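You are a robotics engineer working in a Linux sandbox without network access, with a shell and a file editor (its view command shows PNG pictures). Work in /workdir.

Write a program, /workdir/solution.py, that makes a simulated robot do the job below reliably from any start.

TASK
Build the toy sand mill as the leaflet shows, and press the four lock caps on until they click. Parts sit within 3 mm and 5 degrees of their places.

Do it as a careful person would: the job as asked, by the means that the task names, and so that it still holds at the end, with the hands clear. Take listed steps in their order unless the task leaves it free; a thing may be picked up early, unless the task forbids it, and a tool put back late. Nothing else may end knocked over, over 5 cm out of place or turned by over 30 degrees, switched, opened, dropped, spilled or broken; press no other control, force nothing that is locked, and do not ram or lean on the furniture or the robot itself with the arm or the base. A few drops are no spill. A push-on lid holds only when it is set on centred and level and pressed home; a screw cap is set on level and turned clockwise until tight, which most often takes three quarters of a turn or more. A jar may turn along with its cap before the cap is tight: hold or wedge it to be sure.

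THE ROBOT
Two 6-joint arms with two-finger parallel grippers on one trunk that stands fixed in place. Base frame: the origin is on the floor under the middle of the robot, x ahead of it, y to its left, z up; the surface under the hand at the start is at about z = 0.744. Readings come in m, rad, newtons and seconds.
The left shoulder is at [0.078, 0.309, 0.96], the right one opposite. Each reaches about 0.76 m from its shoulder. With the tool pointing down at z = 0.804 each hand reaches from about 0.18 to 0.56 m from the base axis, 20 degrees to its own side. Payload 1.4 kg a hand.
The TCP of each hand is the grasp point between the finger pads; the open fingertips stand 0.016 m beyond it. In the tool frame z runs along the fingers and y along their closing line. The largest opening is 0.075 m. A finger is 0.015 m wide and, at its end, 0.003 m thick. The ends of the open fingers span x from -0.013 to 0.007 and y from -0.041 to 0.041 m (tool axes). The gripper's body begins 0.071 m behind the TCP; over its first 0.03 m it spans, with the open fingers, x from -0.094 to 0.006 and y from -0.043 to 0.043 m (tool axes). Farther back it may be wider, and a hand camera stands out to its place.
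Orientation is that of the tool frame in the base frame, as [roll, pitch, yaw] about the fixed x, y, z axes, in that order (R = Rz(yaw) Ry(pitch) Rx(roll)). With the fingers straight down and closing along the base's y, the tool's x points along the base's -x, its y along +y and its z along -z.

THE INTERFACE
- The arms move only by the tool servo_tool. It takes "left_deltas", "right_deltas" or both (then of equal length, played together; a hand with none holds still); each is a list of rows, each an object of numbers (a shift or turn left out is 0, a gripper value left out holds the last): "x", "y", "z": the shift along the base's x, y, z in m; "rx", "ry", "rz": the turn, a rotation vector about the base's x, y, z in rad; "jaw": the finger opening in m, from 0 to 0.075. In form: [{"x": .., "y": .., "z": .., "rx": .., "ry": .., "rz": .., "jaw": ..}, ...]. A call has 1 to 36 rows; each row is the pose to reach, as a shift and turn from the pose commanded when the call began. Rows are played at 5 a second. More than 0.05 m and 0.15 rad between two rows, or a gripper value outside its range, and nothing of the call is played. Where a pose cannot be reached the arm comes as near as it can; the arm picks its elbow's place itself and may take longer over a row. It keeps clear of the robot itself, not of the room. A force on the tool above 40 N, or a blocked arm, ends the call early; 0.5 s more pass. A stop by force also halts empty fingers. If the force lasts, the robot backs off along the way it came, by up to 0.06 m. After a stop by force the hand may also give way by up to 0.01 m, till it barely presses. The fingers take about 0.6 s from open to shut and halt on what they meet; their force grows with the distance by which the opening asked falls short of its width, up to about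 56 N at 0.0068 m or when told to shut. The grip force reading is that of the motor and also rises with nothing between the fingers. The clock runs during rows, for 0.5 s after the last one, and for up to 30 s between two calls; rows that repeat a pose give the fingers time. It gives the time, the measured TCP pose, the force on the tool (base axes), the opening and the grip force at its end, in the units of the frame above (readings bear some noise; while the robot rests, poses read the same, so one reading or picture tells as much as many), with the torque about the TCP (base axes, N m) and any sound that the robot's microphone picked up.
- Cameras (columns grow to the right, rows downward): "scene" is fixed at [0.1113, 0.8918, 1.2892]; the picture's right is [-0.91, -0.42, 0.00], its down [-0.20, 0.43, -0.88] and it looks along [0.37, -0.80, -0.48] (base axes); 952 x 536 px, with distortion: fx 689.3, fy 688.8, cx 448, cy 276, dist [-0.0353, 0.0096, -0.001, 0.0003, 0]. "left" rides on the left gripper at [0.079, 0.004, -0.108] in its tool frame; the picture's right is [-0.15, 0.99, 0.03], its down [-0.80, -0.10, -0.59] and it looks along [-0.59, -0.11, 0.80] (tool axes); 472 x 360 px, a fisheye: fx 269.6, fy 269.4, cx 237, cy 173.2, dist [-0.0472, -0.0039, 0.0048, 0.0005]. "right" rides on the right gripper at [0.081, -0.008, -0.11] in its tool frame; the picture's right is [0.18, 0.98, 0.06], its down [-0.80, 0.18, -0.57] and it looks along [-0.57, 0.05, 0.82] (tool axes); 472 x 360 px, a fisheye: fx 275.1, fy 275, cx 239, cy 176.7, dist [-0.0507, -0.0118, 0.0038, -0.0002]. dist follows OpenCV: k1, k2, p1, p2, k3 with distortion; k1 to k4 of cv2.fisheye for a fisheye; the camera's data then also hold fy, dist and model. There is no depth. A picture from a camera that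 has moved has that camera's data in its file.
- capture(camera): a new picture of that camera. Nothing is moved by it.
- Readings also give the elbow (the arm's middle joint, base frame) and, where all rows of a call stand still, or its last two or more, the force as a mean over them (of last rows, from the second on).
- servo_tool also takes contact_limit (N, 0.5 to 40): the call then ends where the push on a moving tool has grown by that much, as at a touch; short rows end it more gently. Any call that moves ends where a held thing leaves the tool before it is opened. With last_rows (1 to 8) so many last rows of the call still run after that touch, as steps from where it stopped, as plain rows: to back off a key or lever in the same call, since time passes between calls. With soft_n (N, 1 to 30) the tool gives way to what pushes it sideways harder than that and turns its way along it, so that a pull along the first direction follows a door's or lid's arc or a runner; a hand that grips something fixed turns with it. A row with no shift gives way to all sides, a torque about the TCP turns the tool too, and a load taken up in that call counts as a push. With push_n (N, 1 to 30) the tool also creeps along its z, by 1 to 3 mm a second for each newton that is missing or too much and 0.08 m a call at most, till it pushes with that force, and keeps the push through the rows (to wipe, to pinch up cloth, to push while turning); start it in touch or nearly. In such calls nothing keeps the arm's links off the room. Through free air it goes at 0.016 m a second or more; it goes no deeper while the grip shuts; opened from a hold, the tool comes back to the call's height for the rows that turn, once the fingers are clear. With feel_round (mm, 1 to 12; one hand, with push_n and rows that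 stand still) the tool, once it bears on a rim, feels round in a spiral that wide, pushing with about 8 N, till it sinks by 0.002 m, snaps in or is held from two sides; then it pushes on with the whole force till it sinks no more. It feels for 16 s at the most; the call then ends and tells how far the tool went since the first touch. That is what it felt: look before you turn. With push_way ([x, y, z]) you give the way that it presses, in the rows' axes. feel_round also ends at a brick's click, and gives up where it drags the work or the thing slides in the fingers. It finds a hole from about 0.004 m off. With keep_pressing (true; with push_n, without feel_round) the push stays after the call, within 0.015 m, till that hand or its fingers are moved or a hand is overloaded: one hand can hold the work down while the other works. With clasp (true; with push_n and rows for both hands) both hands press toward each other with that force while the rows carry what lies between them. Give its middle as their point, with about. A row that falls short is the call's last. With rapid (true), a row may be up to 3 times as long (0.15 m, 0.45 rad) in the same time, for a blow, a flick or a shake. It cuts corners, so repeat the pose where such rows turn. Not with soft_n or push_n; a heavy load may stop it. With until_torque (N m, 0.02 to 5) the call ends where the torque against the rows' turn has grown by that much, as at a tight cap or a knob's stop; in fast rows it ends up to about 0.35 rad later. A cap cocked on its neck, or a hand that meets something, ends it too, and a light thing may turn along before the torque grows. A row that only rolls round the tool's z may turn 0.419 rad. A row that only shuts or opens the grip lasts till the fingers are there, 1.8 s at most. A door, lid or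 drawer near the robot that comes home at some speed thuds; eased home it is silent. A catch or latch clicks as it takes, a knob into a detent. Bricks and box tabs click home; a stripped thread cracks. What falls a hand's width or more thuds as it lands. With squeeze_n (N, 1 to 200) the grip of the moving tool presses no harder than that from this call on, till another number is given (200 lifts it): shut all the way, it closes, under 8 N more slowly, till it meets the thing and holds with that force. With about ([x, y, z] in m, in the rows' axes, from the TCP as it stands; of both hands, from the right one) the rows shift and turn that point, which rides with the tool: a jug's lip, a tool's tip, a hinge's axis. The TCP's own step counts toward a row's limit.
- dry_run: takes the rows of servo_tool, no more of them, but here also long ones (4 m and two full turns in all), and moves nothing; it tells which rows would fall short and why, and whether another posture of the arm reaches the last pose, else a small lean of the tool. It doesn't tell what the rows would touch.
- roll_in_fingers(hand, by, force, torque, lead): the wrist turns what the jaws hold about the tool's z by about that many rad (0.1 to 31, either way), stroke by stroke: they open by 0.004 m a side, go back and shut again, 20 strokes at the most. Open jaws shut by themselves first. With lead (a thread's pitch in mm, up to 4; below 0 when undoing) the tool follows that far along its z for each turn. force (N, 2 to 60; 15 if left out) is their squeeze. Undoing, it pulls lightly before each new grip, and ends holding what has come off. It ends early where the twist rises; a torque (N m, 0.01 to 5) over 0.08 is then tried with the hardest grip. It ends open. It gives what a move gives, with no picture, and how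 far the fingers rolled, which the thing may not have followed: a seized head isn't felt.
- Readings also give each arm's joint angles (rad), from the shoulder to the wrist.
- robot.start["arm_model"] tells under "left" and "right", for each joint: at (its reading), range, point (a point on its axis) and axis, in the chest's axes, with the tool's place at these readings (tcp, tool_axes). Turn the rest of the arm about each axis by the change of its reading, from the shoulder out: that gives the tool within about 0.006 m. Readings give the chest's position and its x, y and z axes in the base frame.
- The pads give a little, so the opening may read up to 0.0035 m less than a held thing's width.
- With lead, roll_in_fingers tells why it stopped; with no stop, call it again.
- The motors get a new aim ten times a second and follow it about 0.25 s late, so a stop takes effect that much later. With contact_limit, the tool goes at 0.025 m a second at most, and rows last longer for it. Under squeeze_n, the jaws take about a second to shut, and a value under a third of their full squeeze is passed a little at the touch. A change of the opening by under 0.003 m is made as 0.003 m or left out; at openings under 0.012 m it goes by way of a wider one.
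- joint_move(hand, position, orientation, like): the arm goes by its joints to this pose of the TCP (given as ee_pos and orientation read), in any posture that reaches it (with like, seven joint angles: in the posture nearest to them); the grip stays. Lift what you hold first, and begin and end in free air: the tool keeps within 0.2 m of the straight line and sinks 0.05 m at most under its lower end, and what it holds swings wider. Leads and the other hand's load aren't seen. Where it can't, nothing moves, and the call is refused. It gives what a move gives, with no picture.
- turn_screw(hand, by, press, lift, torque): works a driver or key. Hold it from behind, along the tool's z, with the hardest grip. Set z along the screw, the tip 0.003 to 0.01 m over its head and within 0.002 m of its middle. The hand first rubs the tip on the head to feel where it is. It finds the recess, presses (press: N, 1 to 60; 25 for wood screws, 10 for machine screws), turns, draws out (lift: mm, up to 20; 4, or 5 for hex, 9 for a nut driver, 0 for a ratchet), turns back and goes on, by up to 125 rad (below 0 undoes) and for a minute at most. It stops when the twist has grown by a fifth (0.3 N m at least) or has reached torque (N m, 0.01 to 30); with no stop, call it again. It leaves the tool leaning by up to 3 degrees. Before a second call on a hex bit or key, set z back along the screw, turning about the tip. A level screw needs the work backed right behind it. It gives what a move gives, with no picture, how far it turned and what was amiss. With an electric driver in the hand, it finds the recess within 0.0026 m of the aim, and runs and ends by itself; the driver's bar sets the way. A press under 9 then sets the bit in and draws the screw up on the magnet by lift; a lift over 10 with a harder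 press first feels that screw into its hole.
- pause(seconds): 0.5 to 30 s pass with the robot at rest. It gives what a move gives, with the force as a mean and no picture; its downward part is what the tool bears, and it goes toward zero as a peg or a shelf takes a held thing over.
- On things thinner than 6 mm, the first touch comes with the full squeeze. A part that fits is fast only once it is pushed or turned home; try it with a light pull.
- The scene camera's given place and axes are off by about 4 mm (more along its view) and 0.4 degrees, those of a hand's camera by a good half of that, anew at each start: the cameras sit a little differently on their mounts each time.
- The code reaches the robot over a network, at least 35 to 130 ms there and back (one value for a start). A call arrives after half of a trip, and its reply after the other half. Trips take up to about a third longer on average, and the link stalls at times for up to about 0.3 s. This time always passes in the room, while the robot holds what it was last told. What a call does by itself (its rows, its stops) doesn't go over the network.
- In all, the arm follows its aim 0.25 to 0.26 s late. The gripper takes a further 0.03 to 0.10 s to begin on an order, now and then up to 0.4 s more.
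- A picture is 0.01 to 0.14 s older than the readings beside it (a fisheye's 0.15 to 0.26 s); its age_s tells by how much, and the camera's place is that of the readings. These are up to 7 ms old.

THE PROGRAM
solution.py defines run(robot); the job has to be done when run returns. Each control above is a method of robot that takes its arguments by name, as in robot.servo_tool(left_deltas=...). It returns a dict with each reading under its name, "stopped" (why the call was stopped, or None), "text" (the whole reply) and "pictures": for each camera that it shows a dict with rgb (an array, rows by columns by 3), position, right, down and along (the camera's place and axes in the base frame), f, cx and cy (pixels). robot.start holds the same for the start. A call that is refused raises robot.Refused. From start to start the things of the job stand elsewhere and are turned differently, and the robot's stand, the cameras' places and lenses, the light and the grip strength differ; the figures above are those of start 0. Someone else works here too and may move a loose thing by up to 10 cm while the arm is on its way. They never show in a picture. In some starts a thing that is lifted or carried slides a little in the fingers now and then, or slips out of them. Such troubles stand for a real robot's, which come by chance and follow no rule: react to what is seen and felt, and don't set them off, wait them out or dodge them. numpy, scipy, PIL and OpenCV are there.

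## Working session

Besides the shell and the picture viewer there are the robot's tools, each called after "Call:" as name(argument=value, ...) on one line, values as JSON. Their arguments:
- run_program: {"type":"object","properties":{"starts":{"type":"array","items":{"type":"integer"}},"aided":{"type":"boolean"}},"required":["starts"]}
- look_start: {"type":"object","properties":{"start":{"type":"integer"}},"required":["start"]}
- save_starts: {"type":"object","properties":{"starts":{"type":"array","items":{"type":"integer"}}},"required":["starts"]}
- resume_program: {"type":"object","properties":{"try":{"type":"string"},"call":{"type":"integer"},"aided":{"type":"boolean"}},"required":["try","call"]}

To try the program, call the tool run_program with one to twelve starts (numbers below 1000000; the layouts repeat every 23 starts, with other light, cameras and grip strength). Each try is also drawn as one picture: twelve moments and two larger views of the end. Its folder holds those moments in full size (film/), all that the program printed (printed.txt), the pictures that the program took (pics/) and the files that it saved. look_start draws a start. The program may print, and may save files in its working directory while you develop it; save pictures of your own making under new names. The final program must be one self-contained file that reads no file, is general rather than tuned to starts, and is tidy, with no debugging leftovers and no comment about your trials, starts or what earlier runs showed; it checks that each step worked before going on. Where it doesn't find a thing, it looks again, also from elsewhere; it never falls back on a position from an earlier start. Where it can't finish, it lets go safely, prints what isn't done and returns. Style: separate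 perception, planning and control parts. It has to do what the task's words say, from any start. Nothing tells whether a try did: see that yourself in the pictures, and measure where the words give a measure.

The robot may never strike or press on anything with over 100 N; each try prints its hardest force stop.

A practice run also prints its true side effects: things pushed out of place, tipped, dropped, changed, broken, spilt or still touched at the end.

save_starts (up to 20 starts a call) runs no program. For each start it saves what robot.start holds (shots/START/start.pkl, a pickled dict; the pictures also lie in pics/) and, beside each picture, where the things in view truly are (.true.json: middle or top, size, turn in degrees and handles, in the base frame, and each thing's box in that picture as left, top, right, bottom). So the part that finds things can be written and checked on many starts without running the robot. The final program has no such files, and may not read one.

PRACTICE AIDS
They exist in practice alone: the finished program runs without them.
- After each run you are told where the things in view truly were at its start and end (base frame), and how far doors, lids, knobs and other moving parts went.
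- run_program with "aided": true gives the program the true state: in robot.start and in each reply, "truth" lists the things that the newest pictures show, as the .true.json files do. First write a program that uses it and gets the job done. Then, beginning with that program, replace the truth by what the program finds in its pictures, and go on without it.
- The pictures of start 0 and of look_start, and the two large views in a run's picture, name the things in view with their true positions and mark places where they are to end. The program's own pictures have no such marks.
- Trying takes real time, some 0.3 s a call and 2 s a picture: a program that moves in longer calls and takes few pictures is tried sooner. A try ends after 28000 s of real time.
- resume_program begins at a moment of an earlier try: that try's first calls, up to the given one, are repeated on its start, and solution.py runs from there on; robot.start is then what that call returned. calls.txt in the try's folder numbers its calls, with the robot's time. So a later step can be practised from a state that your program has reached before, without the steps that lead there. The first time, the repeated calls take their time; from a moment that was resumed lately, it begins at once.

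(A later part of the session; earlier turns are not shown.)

```bash
cd /workdir && ls && wc -l src/* && cat mk.sh && cat src/a_head.py
```

```text
__pycache__
bak
cal.pkl
cal.py
d.sh
dev.py
dims.json
ed.py
g.py
gz.py
kin.pkl
layouts.pkl
lib.py
mk.sh
o1
o2
o3
o4
p.py
pics
runs
shots
solution.py
src
st.py
start0
t1.py
t10.py
t11.py
t12.py
t13.py
t14.py
t15.py
t16.py
t17.py
t18.py
t19.py
t2.py
t20.py
t21.py
t22.py
t23.py
t24.py
t3.py
t4.py
t5.py
t6.py
t7.py
t8.py
t9.py
tools.py
v
   169 src/a_head.py
   176 src/b_shapes.py
    97 src/b_shapes_dev.py
   211 src/c_vis_dev.py
   295 src/c_vision.py
   634 src/d_world.py
    19 src/e0.py
    39 src/e1.py
    27 src/e2.py
    51 src/e3.py
   501 src/e_plan.py
   153 src/f_control.py
   268 src/g_task.py
    36 src/x_dbg.py
    26 src/x_log.py
    17 src/x_run.py
  2719 total
#!/bin/bash
# mk.sh dev-tail : builds a dev solution
cat $(ls src/[a-h]_*.py | grep -v dev) src/x_log.py "$@" > solution.py && python3 -m py_compile solution.py
import os; os.environ["OPENBLAS_NUM_THREADS"] = "1"  # dev
import collections
import functools
import itertools
import math

import cv2
import numpy as np
from scipy import ndimage
from scipy.spatial import ConvexHull, cKDTree
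from scipy.spatial.transform import Rotation

# ======================================================================================
# Geometry and arm kinematics
# ======================================================================================

EX, EY, EZ = np.eye(3)
HANDS = ("left", "right")


def unit(v):
    v = np.asarray(v, float)
    return v / np.maximum(np.linalg.norm(v, axis=-1, keepdims=True), 1e-12)


def rot(vector):
    return cv2.Rodrigues(np.asarray(vector, float))[0]


def rotvec(matrix):
    return Rotation.from_matrix(matrix).as_rotvec()


def pose(position=(0, 0, 0), turn=None):
    T = np.eye(4)
    T[:3, 3] = position
    if turn is not None:
        T[:3, :3] = turn
    return T


def inverse(T):
    return pose(-T[:3, :3].T @ T[:3, 3], T[:3, :3].T)


def apply(T, points):
    return np.asarray(points, float) @ T[:3, :3].T + T[:3, 3]


def shifted(T, shift):
    return pose(T[:3, 3] + shift, T[:3, :3])


def difference(A, B):
    """Shift and turn, in the outer frame's axes, that take pose B to pose A."""
    return np.r_[A[:3, 3] - B[:3, 3], rotvec(A[:3, :3] @ B[:3, :3].T)]


def moved(T, step):
    return pose(T[:3, 3] + step[:3], rot(step[3:6]) @ T[:3, :3])


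def skew(v):
    return np.array([[0, -v[2], v[1]], [v[2], 0, -v[0]], [-v[1], v[0], 0]])


def adjoint(T):
    """Takes a twist (velocity at the origin, turn) from the pose's frame to the outer frame."""
    A = np.zeros((6, 6))
    A[:3, :3] = A[3:, 3:] = T[:3, :3]
    A[:3, 3:] = skew(T[:3, 3]) @ T[:3, :3]
    return A


def turning(a, b):
    """The shortest turn that takes direction a to direction b."""
    axis = np.cross(a, b)
    return rot(unit(axis) * math.atan2(np.linalg.norm(axis), np.dot(a, b)))


def read_pose(reply, hand):
    return pose(reply[hand + "_ee_pos"], Rotation.from_euler("xyz", reply[hand + "_orientation"]).as_matrix())


def heading(T):
    return math.atan2(T[1, 0], T[0, 0])


def wrap(angle, period=2 * math.pi):
    return (angle + period / 2) % period - period / 2


class Kinematics:
    """Closed-form model of one arm. Joints: yaw, shoulder, elbow, wrist pitch, wrist swing, roll."""

    OFFSET, UPPER, FORE, FORE_BEND, WRIST = 0.02, 0.264, 0.2523, -0.24, 0.0743
    TCP = np.array([0.044, 0.0, 0.166])
    LOW = np.array([-1.9, -1.0, 0.36, -1.535, -1.535, -2.059])
    HIGH = np.array([1.9, 2.059, 2.9, 1.535, 1.535, 2.059])

    def __init__(self, hand, start):
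        self.hand = hand
        axis_point = start["arm_model"][hand]["point"][0]
        self.origin = np.array([axis_point[0], axis_point[1], round(start["chest position"][2], 3)])

    def joints(self, reply):
        """The joint angles that fit both the joint readings and the finer reading of the tool's pose."""
        q, s = reply[self.hand + "_joint angles"], -1 if self.hand == "left" else 1
        q = np.array([s * q[0], q[1], q[3], q[4], s * (q[5] - math.pi / 2), s * q[6]])
        weights = np.array([12, 12, 12, 2, 2, 2])
        J, error = self.jacobian(q) * weights[:, None], difference(read_pose(reply, self.hand), self.forward(q))
        return q + np.linalg.solve(J.T @ J + np.eye(6), J.T @ (error * weights))

    def chain(self, q):
        """Tool pose, and a point on and the direction of each joint's axis."""
        yaw = rot(EZ * q[0])
        out, side = yaw[:, 0], yaw[:, 1]
        along = lambda angle: out * math.sin(angle) + EZ * math.cos(angle)
        shoulder = self.origin + self.OFFSET * out
        elbow = shoulder + self.UPPER * along(q[1])
        wrist = elbow + self.FORE * along(q[1] + q[2] + self.FORE_BEND)
        pitch = q[1] + q[2] + q[3]
        centre = wrist + self.WRIST * along(pitch)
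        pitched = yaw @ rot(EY * pitch)
        tool = pitched @ rot(EX * q[4]) @ rot(EZ * q[5])
        points = np.array([self.origin, shoulder, elbow, wrist, centre, centre])
        axes = np.array([EZ, side, side, side, pitched[:, 0], tool[:, 2]])
        return pose(centre + tool @ self.TCP, tool), points, axes

    def forward(self, q):
        return self.chain(q)[0]

    def jacobian(self, q, point=(0, 0, 0)):
        """Slopes of the shift of a point on the tool, and of the tool's turn."""
        T, points, axes = self.chain(q)
        return np.vstack([np.cross(axes, apply(T, point) - points).T, axes.T])

    def inverse(self, T):
        """Joint angles for one tool pose or a stack of them. Beyond reach the elbow is at its limit."""
        R = T[..., :3, :3]
        x, y, z = np.moveaxis(T[..., :3, 3] - R @ self.TCP - self.origin, -1, 0)
        yaw = np.arctan2(y, x)
        cos, sin = np.cos(yaw)[..., None], np.sin(yaw)[..., None]
        out, side = cos * R[..., 0, :] + sin * R[..., 1, :], cos * R[..., 1, :] - sin * R[..., 0, :]
        swing, roll = -np.arcsin(np.clip(side[..., 2], -1, 1)), np.arctan2(side[..., 0], side[..., 1])
        pitch = np.arctan2(out[..., 2], R[..., 2, 2]) % (2 * math.pi)
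        r, h = np.hypot(x, y) - self.OFFSET - self.WRIST * np.sin(pitch), z - self.WRIST * np.cos(pitch)
        cos_bend = (r * r + h * h - self.UPPER ** 2 - self.FORE ** 2) / (2 * self.UPPER * self.FORE)
        bend = np.arccos(np.clip(cos_bend, -1, math.cos(self.LOW[2] + self.FORE_BEND)))
        shoulder = np.arctan2(r, h) - np.arctan2(self.FORE * np.sin(bend), self.UPPER + self.FORE * np.cos(bend))
        elbow = bend - self.FORE_BEND
        return np.stack([yaw, shoulder, elbow, pitch - shoulder - elbow, swing, roll], -1)

    def slack(self, q):
        """Distance in rad to the nearest joint limit."""
        return np.minimum(q - self.LOW, self.HIGH - q).min(-1)

    def nearest(self, T, margin=0.05):
        """Joint angles that put the tool at this pose, leaning it as little as the joints' limits ask for."""
        side = unit(np.cross(EZ, T[:3, 3] - self.origin))
        q, lean = self.inverse(T), 0.0
        for step in (0.03, 0.001) if self.slack(q) < margin else ():
            leans = np.array(sorted(lean + step * np.arange(-30, 31), key=abs))
            poses = np.tile(T, (len(leans), 1, 1))
            poses[:, :3, :3] = Rotation.from_rotvec(np.outer(leans, side)).as_matrix() @ T[:3, :3]
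            options = self.inverse(poses)
            best = np.minimum(self.slack(options), margin).argmax()
            q, lean = options[best], leans[best]
        return np.clip(q, self.LOW, self.HIGH)
```

```bash
cd /workdir && cat src/b_*.py
```

```text
# ======================================================================================
# Shapes of the parts and of the robot (mm; the kit's true scale is measured at run time)
# ======================================================================================

PIN_X, PIN_Y, PIN_RADIUS, PIN_HEIGHT = 38.27, 34.45, 4.88, 13.5
PLATE_HEIGHT, POST_RADIUS = 11.3, 9.27
POST_HEIGHT = {"short": 55.6, "tall": 83.7}
BAR_TOP = {"short": 37.0, "tall": 47.5}
PADDLE_RADIUS, DRUM_RADIUS = {"big": 36.1, "small": 26.6}, {"big": 29.55, "small": 20.5}
DRUM_HALF, AXLE_RADIUS = 16.15, 3.9
DECK_THICKNESS, COLLAR_RADIUS, COLLAR_TOP = 5.0, 23.6, 21.0
HOPPER_RADIUS, HOPPER_WALL, HOPPER_HEIGHT, LEDGE_HEIGHT = 35.8, 2.0, 52.6, 46.2
SPOUT_RADIUS, SPOUT_HEIGHT = 18.5, 10.2
SIEVE_RADIUS, KNOB_RADIUS, KNOB_TOP, CAP_RADIUS, CAP_HEIGHT = 32.67, 7.8, 22.4, 9.08, 15.2
TIP_LENGTH, TIP_HALF = 16.5, 6.5
KIT = {"base": 1, "tall": 2, "short": 2, "hopper": 1, "sieve": 1, "big": 1, "small": 1, "deck": 1, "cap": 4}
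NAMES = {"base": "mill base", "short": "short side frame", "tall": "tall side frame", "big": "big paddle wheel",
         "small": "small paddle wheel", "deck": "top deck", "cap": "lock cap", "hopper": "sand hopper",
         "sieve": "hopper sieve"}
FRAMES, WHEELS, ROUND = ("short", "tall"), ("big", "small"), ("cap", "hopper", "sieve")
LEANS = {kind: np.radians(angles) for kind, angles in {
    "base": [0], "short": [0, 90], "tall": [0, 90], "big": [0, 44], "small": [0, 35], "deck": [0], "cap": [0, 90],
    "hopper": [0, 68, 180], "sieve": [0, 142]}.items()}
CORNERS = [(1, 1), (1, -1), (-1, -1), (-1, 1)]
MM = 0.001


class Piece:
    """A convex solid, given by its corners."""

    def __init__(self, corners, edged):
        self.corners = np.asarray(corners, float) * MM
        self.centre = (self.corners.min(0) + self.corners.max(0)) / 2
        self.radius = np.linalg.norm(self.corners - self.centre, axis=1).max()
        self.planes = np.unique(ConvexHull(self.corners).equations.round(7), axis=0)
        self.edged = edged

    def distance(self, points):
        return (points @ self.planes[:, :3].T + self.planes[:, 3]).max(1)


class Shape:
    """A union of convex pieces. Pictures are searched for the outlines of the edged pieces and for the marks:
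    level loops, each with the depth of the wall below it."""

    def __init__(self, edged=(), plain=(), marks=()):
        self.pieces = [Piece(p, True) for p in edged] + [Piece(p, False) for p in plain]
        self.marks = [(loop * MM, wall * MM) for loop, wall in marks]
        self.corners = np.vstack([p.corners for p in self.pieces])
        self.low, self.high = self.corners.min(0), self.corners.max(0)
        self.centre = (self.low + self.high) / 2
        self.radius = np.linalg.norm(self.corners - self.centre, axis=1).max()

    def distance(self, points):
        return np.min([piece.distance(points) for piece in self.pieces], axis=0)

    @functools.lru_cache(maxsize=None)
    def spread(self, count, depth):
        """Well spread points that lie at least that deep inside."""
        points = np.random.default_rng(0).uniform(self.low, self.high, (12000, 3))
        points = np.vstack([points, self.corners])
        distance = self.distance(points)
        points = points[distance <= max(-depth, 0.6 * distance.min()) + 1e-6]
        gaps, chosen = np.linalg.norm(points - self.centre, axis=1) + 0.01, []
        for _ in range(count):
            chosen.append(points[gaps.argmax()])
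            gaps = np.minimum(gaps, np.linalg.norm(points - chosen[-1], axis=1))
        return np.array(chosen)

    def skin(self):
        """Points on the surface, about 4 mm apart."""
        points = [self.corners]
        for piece in self.pieces:
            for triangle in piece.corners[ConvexHull(piece.corners).simplices]:
                n = int(np.linalg.norm(triangle - triangle[[1, 2, 0]], axis=1).max() / 0.004) + 1
                points.append(np.array([(i, j, n - i - j) for i in range(n + 1) for j in range(n + 1 - i)]) @ triangle / n)
        points = np.vstack(points)
        points = points[self.distance(points) > -0.0003]
        return points[np.unique((points / 0.004).round(), axis=0, return_index=True)[1]]


def circle(radius, count, x=0.0, y=0.0):
    angle = np.arange(count) * 2 * math.pi / count
    radius = radius * (1 + (math.pi / count) ** 2 / 3)
    return np.c_[x + radius * np.cos(angle), y + radius * np.sin(angle)]


def level(outline, z):
    return np.c_[outline, np.full(len(outline), float(z))]


def lathe(profile, count, x=0.0, y=0.0):
    return np.vstack([level(circle(r, count, x, y), z) for r, z in profile])


def domed(radius, foot, top, fillet):
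    return [(radius, foot)] + [(radius - fillet * (1 - math.cos(a)), top - fillet * (1 - math.sin(a)))
                               for a in np.radians([0, 30, 60, 90])]


def box(x, y, z):
    return np.array(list(itertools.product(x, y, z)), float)


def pin(x, y, foot):
    return lathe(domed(PIN_RADIUS, foot, foot + PIN_HEIGHT, 3.25), 12, x, y)


def base_shape():
    def rim(inset, z):
        angle = np.radians(np.arange(0, 91, 11.25))
        corner = np.c_[61.6 + (29 - inset) * np.cos(angle), 33.9 + (29 - inset) * np.sin(angle)]
        return level(np.vstack([corner * signs for signs in CORNERS]), z)
    plate = np.vstack([rim(1.35, 0), rim(0, 1.2), rim(0, PLATE_HEIGHT - 1.75), rim(1.75, PLATE_HEIGHT)])
    return Shape([plate] + [pin(i * PIN_X, j * PIN_Y, PLATE_HEIGHT) for i, j in CORNERS])


def frame_shape(kind):
    top, bar = POST_HEIGHT[kind], BAR_TOP[kind]
    horn = [(4.65, 0), (4.65, 7.2), (7.2, 11.8), (12.6, 11.8), (18.9, 0)]
    pieces = [box((-31, 31), (-4.75, 4.75), (bar - 14.9, bar))]
    for side in (1, -1):
        pieces += [lathe([(POST_RADIUS, 0), (POST_RADIUS, top - 1.6), (POST_RADIUS - 1.6, top)], 20, side * PIN_X),
                   pin(side * PIN_X, 0, top),
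                   np.array([(side * x, y, bar + z) for y in (-4.75, 4.75) for x, z in horn])]
    return Shape(pieces)


def wheel_shape(kind):
    rollers = [(DRUM_RADIUS[kind], DRUM_HALF, 28), (6.55, 28.25, 14), (AXLE_RADIUS, 44.75, 12)]
    paddle = box((-PADDLE_RADIUS[kind], PADDLE_RADIUS[kind]), (-DRUM_HALF, DRUM_HALF), (-1.4, 1.4))
    return Shape([lathe([(r, -half), (r, half)], count)[:, [0, 2, 1]] for r, half, count in rollers]
                 + [paddle @ rot(EY * math.radians(22.5 + 45 * k)).T for k in range(4)])


def deck_shape():
    holes = [(level(circle(4.53, 14, i * PIN_X, j * PIN_Y), DECK_THICKNESS), 0) for i, j in CORNERS]
    edge = level(np.array(CORNERS) * [52.2, 48.14], DECK_THICKNESS)
    return Shape(plain=[np.vstack([edge, edge * [1, 1, 0]]),
                        lathe([(COLLAR_RADIUS, DECK_THICKNESS), (COLLAR_RADIUS, COLLAR_TOP)], 28)],
                 marks=holes + [(edge, DECK_THICKNESS)])


def hopper_shape():
    outer, inner = circle(HOPPER_RADIUS, 24), circle(HOPPER_RADIUS - HOPPER_WALL, 24)
    sectors = [np.vstack([outer[[k - 1, k]], inner[[k - 1, k]]]) for k in range(24)]
    rim = [np.vstack([level(sector, 43.5), level(sector, HOPPER_HEIGHT)]) for sector in sectors]
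    funnel = lathe([(20.5, SPOUT_HEIGHT), (HOPPER_RADIUS - 0.2, 43.5), (HOPPER_RADIUS - 0.2, LEDGE_HEIGHT)], 24)
    return Shape(rim + [lathe([(SPOUT_RADIUS, 0), (SPOUT_RADIUS, SPOUT_HEIGHT)], 24)], [funnel])


def finger_shape(side):
    """In tool axes, with the pad's face at y = 0."""
    tip = [(5.9, -0.1, 16.5), (5.9, 2.8, 16.5), (-7.2, -0.1, 16.5), (-7.2, 2.8, 16.5), (5.55, 8.1, -12),
           (5.55, 1.4, -55), (5.55, 15, -55), (-50, 1.4, -35), (-50, 12, -35), (-50, 1.4, -55), (-50, 15, -55)]
    root = [(5.5, 8, -12), (-20, 8, -12), (5.5, 27, -50), (5.5, 27, -58), (5.5, 1, -58), (-50, 1, -35),
            (-95, 1, -52), (-95, 1, -58), (-95, 25, -58), (-95, 25, -52)]
    return Shape([np.array(tip) * [1, side, 1]], [np.array(root) * [1, side, 1]])


SHAPES = {
    "base": base_shape(), "deck": deck_shape(), "hopper": hopper_shape(),
    "short": frame_shape("short"), "tall": frame_shape("tall"),
    "big": wheel_shape("big"), "small": wheel_shape("small"),
    "sieve": Shape([lathe([(SIEVE_RADIUS, 0), (SIEVE_RADIUS, 2.3)], 32),
                    lathe([(KNOB_RADIUS, 2.3), (KNOB_RADIUS, KNOB_TOP - 1.5), (KNOB_RADIUS - 1.5, KNOB_TOP)], 16)]),
    "cap": Shape([lathe(domed(CAP_RADIUS, 0, CAP_HEIGHT, 4.0), 20)]),
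    "finger+": finger_shape(1), "finger-": finger_shape(-1),
    "palm": Shape(plain=[box((-94, 7), (-46, 46), (-86, -55)), lathe([(32, -86), (32, -200)], 10, -44)]),
    "bracket": Shape(plain=[box((-15, 75), (-12, 12), (-128, -114)), box((70, 100), (-22, 22), (-136, -105))]),
    "link": Shape(plain=[lathe([(45, -30), (45, 290)], 8)]),
    "wrist": Shape(plain=[lathe([(48, -40), (48, 105)], 8)]),
}

D = dict(sa=0, fb=0.8, cb=0.8, bb0=0.8, bx=91, by=63, bc=27, bh=12, bb=1.5, px=38.5, py=35, pr=4.6, ph=13, pf=2.5, sx=66, sr=12, si=5,
         fr=9.5, h1=56, h2=85, ff=1.0, b1lo=22, b1hi=38, b2lo=45, b2hi=62, bt=4.5, hi0=4.5, hi1=7, ho1=11, ho0=17, hh=12, hm=6,
         Wr=35.5, Wd=30, Ww=16, wr=26.5, wd=21, ww=16, pt=1.2, ar=3.6, al=45, hr=6, hl=29,
         dx=51.5, dy=48, dt=4.5, dr=22, di=18.5, dh=21, dho=5.5,
         Hr=36.5, Hh=54, Hrim=46, Hc=35, Hc0=18, Hs=17, Hsh=12,
         Sr=32.5, St=3, Sk=7.5, Sh=23, Sf=1.5, cr=9, ch=16, cf=4, cfz=4,
         g0x=6, g0z=16, g0t=3, g1x=-5, g2x=6, g2z=-12, g2t=9, g3z=-50, g3t=27, g4x=-50, g4z=-35, gi=0, gi2=0.0)


class Piece:
    """A convex solid, given by its corners."""

    def __init__(self, corners, edged=True):
        self.corners = np.asarray(corners, float) / 1000
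        self.centre = (self.corners.min(0) + self.corners.max(0)) / 2
        self.radius = np.linalg.norm(self.corners - self.centre, axis=1).max()
        self.planes = np.unique(ConvexHull(self.corners).equations.round(7), axis=0)
        self.edged = edged


def circle(radius, count, x=0.0, y=0.0):
    angle = np.arange(count) * 2 * math.pi / count
    radius = radius * (1 + (math.pi / count) ** 2 / 3)
    return np.c_[x + radius * np.cos(angle), y + radius * np.sin(angle)]


def level(outline, z):
    return np.c_[outline, np.full(len(outline), float(z))]


def lathe(profile, count, x=0.0, y=0.0):
    return np.vstack([level(circle(r, count, x, y), z) for r, z in profile])


def domed(radius, foot, top, fillet):
    return [(radius, foot)] + [(radius - fillet * (1 - math.cos(a)), top - fillet * (1 - math.sin(a)))
                               for a in np.radians([0, 30, 60, 90])]


def box(x, y, z):
    return np.array(list(itertools.product(x, y, z)), float)


def across(points):
    """Turn a solid about z into one about y."""
    return points[:, [0, 2, 1]]


def raw_shapes(D):
    g = type('D', (), D)
    S = {}
    def plate(inset):
        a = np.radians(np.arange(0, 91, 11.25))
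        q = np.c_[g.bx - g.bc + (g.bc - inset) * np.cos(a), g.by - g.bc + (g.bc - inset) * np.sin(a)]
        return np.vstack([q * k for k in ((1, 1), (1, -1), (-1, 1), (-1, -1))])
    a = np.radians(g.sa * 5 + 36 * np.arange(10))
    star = np.c_[np.cos(a), np.sin(a)] * np.tile([g.sr, g.si], 5)[:, None]
    S['base'] = ([np.vstack([level(plate(g.bb0), 0), level(plate(0), 1.2), level(plate(0), g.bh - g.bb), level(plate(g.bb), g.bh)])]
                 + [lathe(domed(g.pr, g.bh, g.bh + g.ph, g.pf), 12, i * g.px, j * g.py) for i in (1, -1) for j in (1, -1)],
                 [level(star + [k * g.sx, 0], g.bh) for k in (1, -1)])
    for n, h, lo, hi in (('short', g.h1, g.b1lo, g.b1hi), ('tall', g.h2, g.b2lo, g.b2hi)):
        P = [box((-31, 31), (-g.bt, g.bt), (lo, hi))]
        for k in (1, -1):
            P.append(lathe([(g.fr - g.fb, 0), (g.fr, 1.2), (g.fr, h - g.ff), (g.fr - g.ff, h)], 20, k * g.px))
            P.append(lathe(domed(g.pr, h, h + g.ph, g.pf), 12, k * g.px))
            P.append(np.array([(k * x, y, hi + z) for y in (-g.bt, g.bt) for x, z in ((g.hi0, 0), (g.hi0, g.hm), (g.hi1, g.hh), (g.ho1, g.hh), (g.ho0, 0))]))
        S[n] = (P, [])
    for n, r, d, w in (('big', g.Wr, g.Wd, g.Ww), ('small', g.wr, g.wd, g.ww)):
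        P = [across(lathe([(d, -w), (d, w)], 28)), across(lathe([(g.hr, -g.hl), (g.hr, g.hl)], 14)), across(lathe([(g.ar, -g.al), (g.ar, g.al)], 12))]
        P += [box((-r, r), (-w, w), (-g.pt, g.pt)) @ rot(EY * math.radians(22.5 + 45 * k)).T for k in range(4)]
        S[n] = (P, [])
    S['deck'] = ([box((-g.dx, g.dx), (-g.dy, g.dy), (0, g.dt)), lathe([(g.dr, g.dt), (g.dr, g.dh)], 28)],
                 [level(circle(g.dho, 14, i * g.px, j * g.py), g.dt) for i in (1, -1) for j in (1, -1)] + [level(np.array([(1, 1), (1, -1), (-1, -1), (-1, 1)]) * [g.dx, g.dy], g.dt)])
    S['hopper'] = ([lathe([(g.Hs, 0), (g.Hs, g.Hsh)], 24), lathe([(g.Hc0, g.Hsh), (g.Hc, g.Hrim)], 32), lathe([(g.Hr, g.Hrim), (g.Hr, g.Hh)], 32)], [])
    S['sieve'] = ([lathe([(g.Sr, 0), (g.Sr, g.St)], 32), lathe([(g.Sk, g.St), (g.Sk, g.Sh - g.Sf), (g.Sk - g.Sf, g.Sh)], 16)], [])
    S['cap'] = ([lathe([(g.cr - g.cb, 0)] + domed(g.cr, 1.2, g.ch, g.cf), 20)], [])
    f = [np.array([(g.g0x, g.gi, g.g0z), (g.g0x, g.g0t, g.g0z), (g.g1x, g.gi, g.g0z), (g.g1x, g.g0t, g.g0z), (g.g2x, g.g2t, g.g2z),
                   (g.g2x, g.gi2, -55), (g.g2x, 15, -55), (g.g4x, g.gi2, g.g4z), (g.g4x, 12, g.g4z), (g.g4x, g.gi2, -55), (g.g4x, 15, -55)]),
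         np.array([(g.g2x, g.g2t, g.g2z), (-20, g.g2t, g.g2z), (g.g2x, g.g3t, g.g3z), (g.g2x, g.g3t, -58), (g.g2x, 1, -58), (-50, 1, -35), (-95, 1, -52), (-95, 1, -58), (-95, g.g3t - 2, -58), (-95, g.g3t - 2, -52)])]
    S['finger+'] = (f, []); S['finger-'] = ([p * [1, -1, 1] for p in f], [])
    S['palm'] = ([box((-94, 7), (-46, 46), (-86, -53))], [])
    return S


class Shape:
    def __init__(self, pieces, marks):
        self.pieces = [Piece(p) for p in pieces]
        self.marks = [m / 1000 for m in marks]
        self.corners = np.vstack([p.corners for p in self.pieces] + self.marks)
        self.centre = (self.corners.min(0) + self.corners.max(0)) / 2
        self.radius = np.linalg.norm(self.corners - self.centre, axis=1).max()

import os, json
if os.path.exists('/workdir/dims.json'): D.update(json.load(open('/workdir/dims.json')))
SHAPES = {k: Shape(*v) for k, v in raw_shapes(D).items()}
for p in SHAPES['deck'].pieces + SHAPES['palm'].pieces + [SHAPES['finger+'].pieces[1], SHAPES['finger-'].pieces[1]]: p.edged = False
```

```bash
cd /workdir && cat src/c_vision.py
```

```text
# ======================================================================================
# Perception: pictures, colours and edges
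# ======================================================================================

PAINT = {"base": "blue", "short": "red", "sieve": "red", "small": "orange", "tall": "green", "big": "yellow",
         "hopper": "yellow", "cap": "purple", "deck": "white"}
# Range of hue in degrees, usual chroma, and usual chroma distance from the table top.
COLOURS = {"blue": (195, 246, (-0.41, -0.33), 0.75), "red": (-25, 27, (0.68, 0.08), 0.48),
           "orange": (2, 36, (0.6, 0.22), 0.38), "yellow": (33, 66, (0.47, 0.49), 0.38),
           "green": (80, 160, (-0.19, 0.45), 0.48), "purple": (250, 325, (0.06, -0.42), 0.58)}
USUAL_TABLE = np.array([0.2, 0.16])


def chroma(rgb):
    """Hue and saturation as a point in the plane."""
    r, g, b = rgb[..., 0], rgb[..., 1], rgb[..., 2]
    top = np.maximum(np.maximum(r, g), b) + 6
    return np.stack([(r - (g + b) / 2) / top, (g - b) * 0.866 / top], -1)


def likeness(colours, paint, table):
    """How much chroma values look like a paint rather than like the table, from 0 to 1."""
    if paint == "white":
        way = unit(np.array([0.04, 0.03]) - table)
        near = np.clip((0.24 - np.linalg.norm(colours - (table + 0.18 * way), axis=-1)) / 0.08, 0, 1)
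        return near * np.clip(((colours - table) @ way - 0.05) / 0.06, 0, 1)
    low, high, usual, contrast = COLOURS[paint]
    hue = np.degrees(np.arctan2(colours[..., 1], colours[..., 0]))
    inside = (high - low) / 2 - np.abs(wrap(hue - (low + high) / 2, 360))
    strength = (colours - table) @ unit(usual - table) / contrast
    return np.clip(0.5 + inside / 8, 0, 1) * np.clip((strength - 0.3) / 0.4, 0, 1)


class Picture:
    """A picture, its lens, and the arms' postures when it was taken."""

    def __init__(self, name, data, postures):
        self.name, self.postures = name, dict(postures)
        self.rgb = np.ascontiguousarray(data["rgb"])
        self.height, self.width = self.rgb.shape[:2]
        self.focal = np.array([data["f"], data.get("fy", data["f"])], float)
        self.middle = np.array([data["cx"], data["cy"]], float)
        self.dist = np.array(data.get("dist", np.zeros(5)), float)
        self.fisheye = data.get("model") == "fisheye"
        u, _, vt = np.linalg.svd(np.array([data["right"], data["down"], data["along"]], float).T)
        self.stated = self.camera = pose(data["position"], u @ vt)
        self.table = USUAL_TABLE
        self.matches = {}

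    def project(self, points):
        k = self.dist
        if self.fisheye:
            r = np.hypot(points[:, 0], points[:, 1]) + 1e-12
            angle = np.arctan2(r, points[:, 2])
            a = np.minimum(angle, 1.3) ** 2
            flat = points[:, :2] * (angle * (1 + a * (k[0] + a * (k[1] + a * (k[2] + a * k[3])))) / r)[:, None]
        else:
            x, y = (points[:, :2] / np.maximum(points[:, 2:], 1e-3)).T
            a = np.minimum(x * x + y * y, 1.5)
            gain = 1 + a * (k[0] + a * (k[1] + a * k[4]))
            flat = np.c_[x * gain + 2 * k[2] * x * y + k[3] * (a + 2 * x * x),
                         y * gain + k[2] * (a + 2 * y * y) + 2 * k[3] * x * y]
        return flat * self.focal + self.middle

    def rays(self, pixels):
        flat = (np.asarray(pixels, float) - self.middle) / self.focal
        k = self.dist
        if self.fisheye:
            r = np.hypot(flat[:, 0], flat[:, 1]) + 1e-12
            angle = r
            for _ in range(6):
                a = np.minimum(angle, 1.3) ** 2
                angle = r / (1 + a * (k[0] + a * (k[1] + a * (k[2] + a * k[3]))))
            return np.c_[flat * (np.sin(angle) / r)[:, None], np.cos(angle)]
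        guess = np.c_[flat, np.ones(len(flat))]
        for _ in range(4):
            guess[:, :2] += flat - (self.project(guess) - self.middle) / self.focal
        return unit(guess)

    def locate(self, points):
        """Pixels of points in the room."""
        return self.project(apply(inverse(self.camera), points))

    def inside(self, pixels, margin=3):
        u, v = pixels[..., 0], pixels[..., 1]
        ok = (u > margin) & (v > margin) & (u < self.width - 1 - margin) & (v < self.height - 1 - margin)
        if self.fisheye:
            ok &= np.hypot(u - self.middle[0], v - self.middle[1]) < 0.94 * self.focal[0] - margin
        return ok

    def sample(self, pixels):
        return cv2.remap(self.rgb, pixels.astype(np.float32), None, cv2.INTER_LINEAR,
                         borderMode=cv2.BORDER_REPLICATE).astype(np.float32)

    def table_tint(self, height):
        """The chroma of the table top, or None if too little of it shows."""
        x, y = np.meshgrid(np.arange(0.27, 0.68, 0.015), np.arange(-0.5, 0.5, 0.015))
        pixels = self.locate(level(np.c_[x.ravel(), y.ravel()], height))
        rgb = self.sample(pixels[None])[0][self.inside(pixels)]
        colours = chroma(rgb)
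        plausible = (np.linalg.norm(colours - USUAL_TABLE, axis=1) < 0.19) & (rgb.max(1) > 100)
        return np.median(colours[plausible], 0) if plausible.sum() > 60 else None


def shown(pictures, part):
    """True or False where pictures tell whether a part is where it is believed to be, else None."""
    counts, shares = np.array([picture.matches.get(part, (0, 0.0)) for picture in pictures]).T
    return None if counts.sum() < 10 else bool(counts @ shares >= 0.55 * counts.sum())


def first_hits(bodies, rays):
    """Index of and distance to the nearest body on each ray. A body is (kind, pose in the camera, scale)."""
    def cone(to, radius):
        reach = to @ to - radius ** 2
        return math.sqrt(reach) if reach > 0 else -np.inf

    which, depth = np.full(len(rays), -1), np.full(len(rays), np.inf)
    for index, (kind, T, scale) in enumerate(bodies):
        shape = SHAPES[kind]
        eye = -T[:3, :3].T @ T[:3, 3] / scale
        near = np.flatnonzero(rays @ (T[:3, :3] @ (shape.centre - eye)) > cone(shape.centre - eye, shape.radius))
        if not len(near):
            continue
        local = rays[near] @ T[:3, :3]
        for piece in shape.pieces:
            some = np.flatnonzero(local @ (piece.centre - eye) > cone(piece.centre - eye, piece.radius))
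            if not len(some):
                continue
            height = piece.planes[:, :3] @ eye + piece.planes[:, 3]
            front = height > 0
            if not front.any():
                continue
            nearness = (piece.planes[:, :3] / -height[:, None]) @ local[some].T
            enter, leave = nearness[front].min(0), nearness[~front].max(0)
            hit = (enter > 0) & (enter >= leave)
            rows, distance = near[some[hit]], scale / enter[hit]
            closer = distance < depth[rows]
            which[rows[closer]], depth[rows[closer]] = index, distance[closer]
    return which, depth


def loops(shape, eye):
    """The closed outlines of a shape as seen from a point, each with its wall's depth if it is a mark, else -1."""
    for piece in shape.pieces:
        if piece.edged:
            way = piece.centre - eye
            way /= math.sqrt(way @ way)
            side = skew(way)[:, 2 if abs(way[2]) < 0.9 else 0]
            seen = (piece.corners - eye) @ np.array([side, skew(way) @ side, way]).T
            if seen[:, 2].min() > 0.005:
                flat = (seen[:, :2] / seen[:, 2:]).astype(np.float32)
                yield piece.corners[cv2.convexHull(flat, clockwise=False, returnPoints=False)[:, 0]], -1
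    yield from (mark for mark in shape.marks if eye[2] > mark[0][0, 2])


class Outline:
    """Points on the visible outlines of some bodies, each with its outward direction in the picture."""

    def __init__(self, picture, bodies, wanted, spacing=3.0):
        rows = [(np.zeros(0, int), np.zeros(0)) + (np.zeros((0, 3)),) * 4]
        for index in wanted:
            kind, T, scale = bodies[index]
            for local, ahead, wall in self.trace(picture, SHAPES[kind], T, scale, spacing):
                rows.append((np.full(len(local), index), np.full(len(local), wall), local,
                             *(apply(T, p * scale) for p in (local, ahead, local - max(wall, 0) / 2 * EZ))))
        self.body, wall, self.local, self.point, ahead, below = (np.concatenate(c) for c in zip(*rows))
        self.pixel, self.is_mark = picture.project(self.point), wall >= 0
        along = unit(picture.project(ahead) - self.pixel)
        self.normal = np.c_[along[:, 1], -along[:, 0]]
        # Where a mark's wall shows, the light decides whether its top or its foot makes the edge.
        self.vague = np.maximum(((picture.project(below) - self.pixel) * self.normal).sum(1), 0)
        walled = self.vague > 0
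        self.local[walled, 2] -= wall[walled] / 2
        self.point[walled], self.pixel[walled] = below[walled], picture.project(below[walled])
        self.keep(picture.inside(self.pixel, 4) & (self.point[:, 2] > 0.01))
        self.keep(self.visible(picture, bodies))

    @staticmethod
    def trace(picture, shape, T, scale, spacing):
        centre = apply(T, shape.centre * scale)
        size = 1.2 * shape.radius / np.linalg.norm(centre) * picture.focal[0]
        if not picture.inside(picture.project(centre[None]), -size)[0]:
            return
        eye = -T[:3, :3].T @ T[:3, 3] / scale
        for loop, wall in loops(shape, eye):
            loop = np.concatenate([loop, loop[:1]])
            length = np.linalg.norm(np.diff(unit(loop - eye), axis=0), axis=1) * picture.focal[0] + 1e-9
            ends = np.cumsum(length)
            count = max(int(ends[-1] / spacing), 4)
            at = (np.arange(count) + 0.5) * ends[-1] / count
            k = np.searchsorted(ends, at)
            pace = (loop[k + 1] - loop[k]) / length[k, None]
            local = loop[k + 1] - pace * (ends[k] - at)[:, None]
            yield local, local + 0.05 * pace, wall

    def visible(self, picture, bodies):
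        """Which points are neither hidden nor in front of something of the same colour."""
        offsets = np.array([-3.0, -0.8, 1.0, 3.0])
        probes = self.pixel + self.normal * offsets[:, None, None]
        which, depth = (a.reshape(4, -1) for a in first_hits(bodies, picture.rays(probes.reshape(-1, 2))))
        paints = np.array([PAINT.get(b[0], "dark").replace("orange", "red") for b in bodies] + [""])
        distance = np.linalg.norm(self.point, axis=1)
        own = (which[1] == self.body) & ((which[0] == self.body) | (depth[0] > distance))
        clear = ((paints[which[2:]] != paints[self.body]) & (depth[2:] > distance - 0.006)).all(0)
        on_face = (depth > distance - 0.002 - 4 * np.abs(offsets[:, None]) * distance / picture.focal[0]).all(0)
        on_tip = (paints[self.body] != "dark") | (self.local[:, 2] > np.where(self.local[:, 0] < -0.01, -0.02, -0.008))
        return own & on_tip & np.where(self.is_mark, on_face, clear)

    def keep(self, mask):
        for name, value in list(vars(self).items()):
            setattr(self, name, value[mask])

    def profiles(self, picture, offsets):
        spots = self.pixel[:, None] + self.normal[:, None] * offsets[..., None]
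        along = np.c_[-self.normal[:, 1], self.normal[:, 0]][:, None] * 0.6
        return (picture.sample(spots + along) + picture.sample(spots - along)) / 2

    def seek(self, picture, bodies, reach):
        """Find each point's edge within its reach (pixels): its weight, and the plane of sight that holds it."""
        self.weight, self.plane = np.zeros(0), np.zeros((0, 3))
        if not len(self.body):
            return
        paints = np.array([PAINT.get(b[0], "dark") for b in bodies])[self.body]
        rough, clearness = self.colour_step(picture, paints, reach + self.vague)
        found, steepness = self.steepest(picture, rough, (paints != "dark") & (paints != "white"))
        edge = self.pixel + self.normal * found[:, None]
        self.weight = np.clip((clearness - 0.2) / 0.3, 0, 1) * np.clip(steepness / 6, 0, 1) * picture.inside(edge)
        beside = edge + np.c_[-self.normal[:, 1], self.normal[:, 0]] * 0.5
        self.plane = unit(np.cross(picture.rays(beside), picture.rays(edge)))
        self.plane *= picture.focal[0] / np.linalg.norm(self.point, axis=1, keepdims=True)

    def colour_step(self, picture, paints, reach):
        """Where along each normal the body's colour ends, and how clearly."""
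        half = int(math.ceil(reach.max()))
        offsets = np.arange(-half - 3.0, half + 4.0)
        rgb = self.profiles(picture, offsets[None])
        like = np.zeros(rgb.shape[:2])
        for paint in np.unique(paints):
            some = rgb[paints == paint]
            if paint == "dark":
                light = some.max(2)
                value = np.clip(1.5 - (light - np.minimum(light.min(1, keepdims=True), 100)) / 35, 0, 1)
            else:
                value = likeness(chroma(some), paint, picture.table)
            if paint == "white":
                light = np.log(some.min(2) + 8)
                brightest = ndimage.maximum_filter1d(light * (value > 0.5), 9, axis=1)
                value *= np.clip(1.15 + (light - brightest) / 0.35, 0, 1)
            like[paints == paint] = value
        steps = ndimage.correlate1d(like, np.array([1, 1, 1, 0, -1, -1, -1]) / 3, axis=1)[:, 3:-3]
        share = offsets[3:-3] / reach[:, None]
        best = (steps * (1 - 0.5 * share ** 2) - 9 * (np.abs(share) > 1)).argmax(1)
        return offsets[3:-3][best], steps[np.arange(len(best)), best]

    def steepest(self, picture, rough, coloured):
        """The edge to a fraction of a pixel. On coloured bodies, mere shading counts for little."""
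        offsets = np.arange(-8, 9) * 0.5
        rgb = self.profiles(picture, rough[:, None] + offsets)
        own = rgb[:, 2:5].mean(1)
        change, shade = rgb[:, -5:-2].mean(1) - own, unit(own)
        change -= 0.75 * coloured[:, None] * shade * (change * shade).sum(1, keepdims=True)
        signal = np.einsum("nkc,nc->nk", rgb, unit(change))
        slope = signal[:, 2:] - signal[:, :-2]
        window = slope[:, 3:-3].argmax(1)[:, None] + np.arange(7)
        slope = np.take_along_axis(slope, window, 1)
        mass = np.maximum(slope - 0.4 * slope[:, 3:4], 0) + 1e-6
        return rough + (mass * offsets[1:-1][window]).sum(1) / mass.sum(1), slope[:, 3]

    def equations(self, index, T, scale, swell, spread):
        """One body's residuals in pixels, their slopes by its twist, scale and swell, their weights for a robust
        fit with this spread, and how well each point is matched."""
        own = self.body == index
        arm = self.local[own] @ T[:3, :3].T
        point, plane = arm * scale + T[:3, 3], self.plane[own]
        slopes = np.c_[plane, np.cross(point, plane), (plane * arm).sum(1), np.ones(len(point))]
        residual, vague = (plane * point).sum(1) + swell, self.vague[own]
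        weight = self.weight[own] / (spread ** 2 + residual ** 2 + (3 * vague) ** 2)
        return residual, slopes, weight, self.weight[own] * (np.abs(residual) < 2.2 * spread + vague)

    def common_shift(self, picture, bodies, reach):
        """Take as the edges the one shift of the whole picture that puts the outlines best on their colours."""
        paints = np.array([PAINT.get(b[0], "dark") for b in bodies])[self.body]
        colours = chroma(cv2.blur(picture.rgb, (5, 5)).astype(np.float32))
        steps = np.arange(-reach, reach + 1, 2.5)
        shifts = np.stack(np.meshgrid(steps, steps), -1).reshape(-1, 1, 2)
        score = -4 * (shifts[:, 0] ** 2).sum(1) / reach ** 2
        for paint in set(paints) & set(COLOURS):
            like = likeness(colours, paint, picture.table).astype(np.float32)
            for sign in (1, -1):
                spots = (self.pixel - sign * 3.5 * self.normal)[paints == paint] + shifts
                score += sign * cv2.remap(like, spots.astype(np.float32), None, cv2.INTER_NEAREST,
                                          borderMode=cv2.BORDER_REPLICATE).sum(1)
        self.pixel = self.pixel + shifts[score.argmax()] * (paints != "dark")[:, None]
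```

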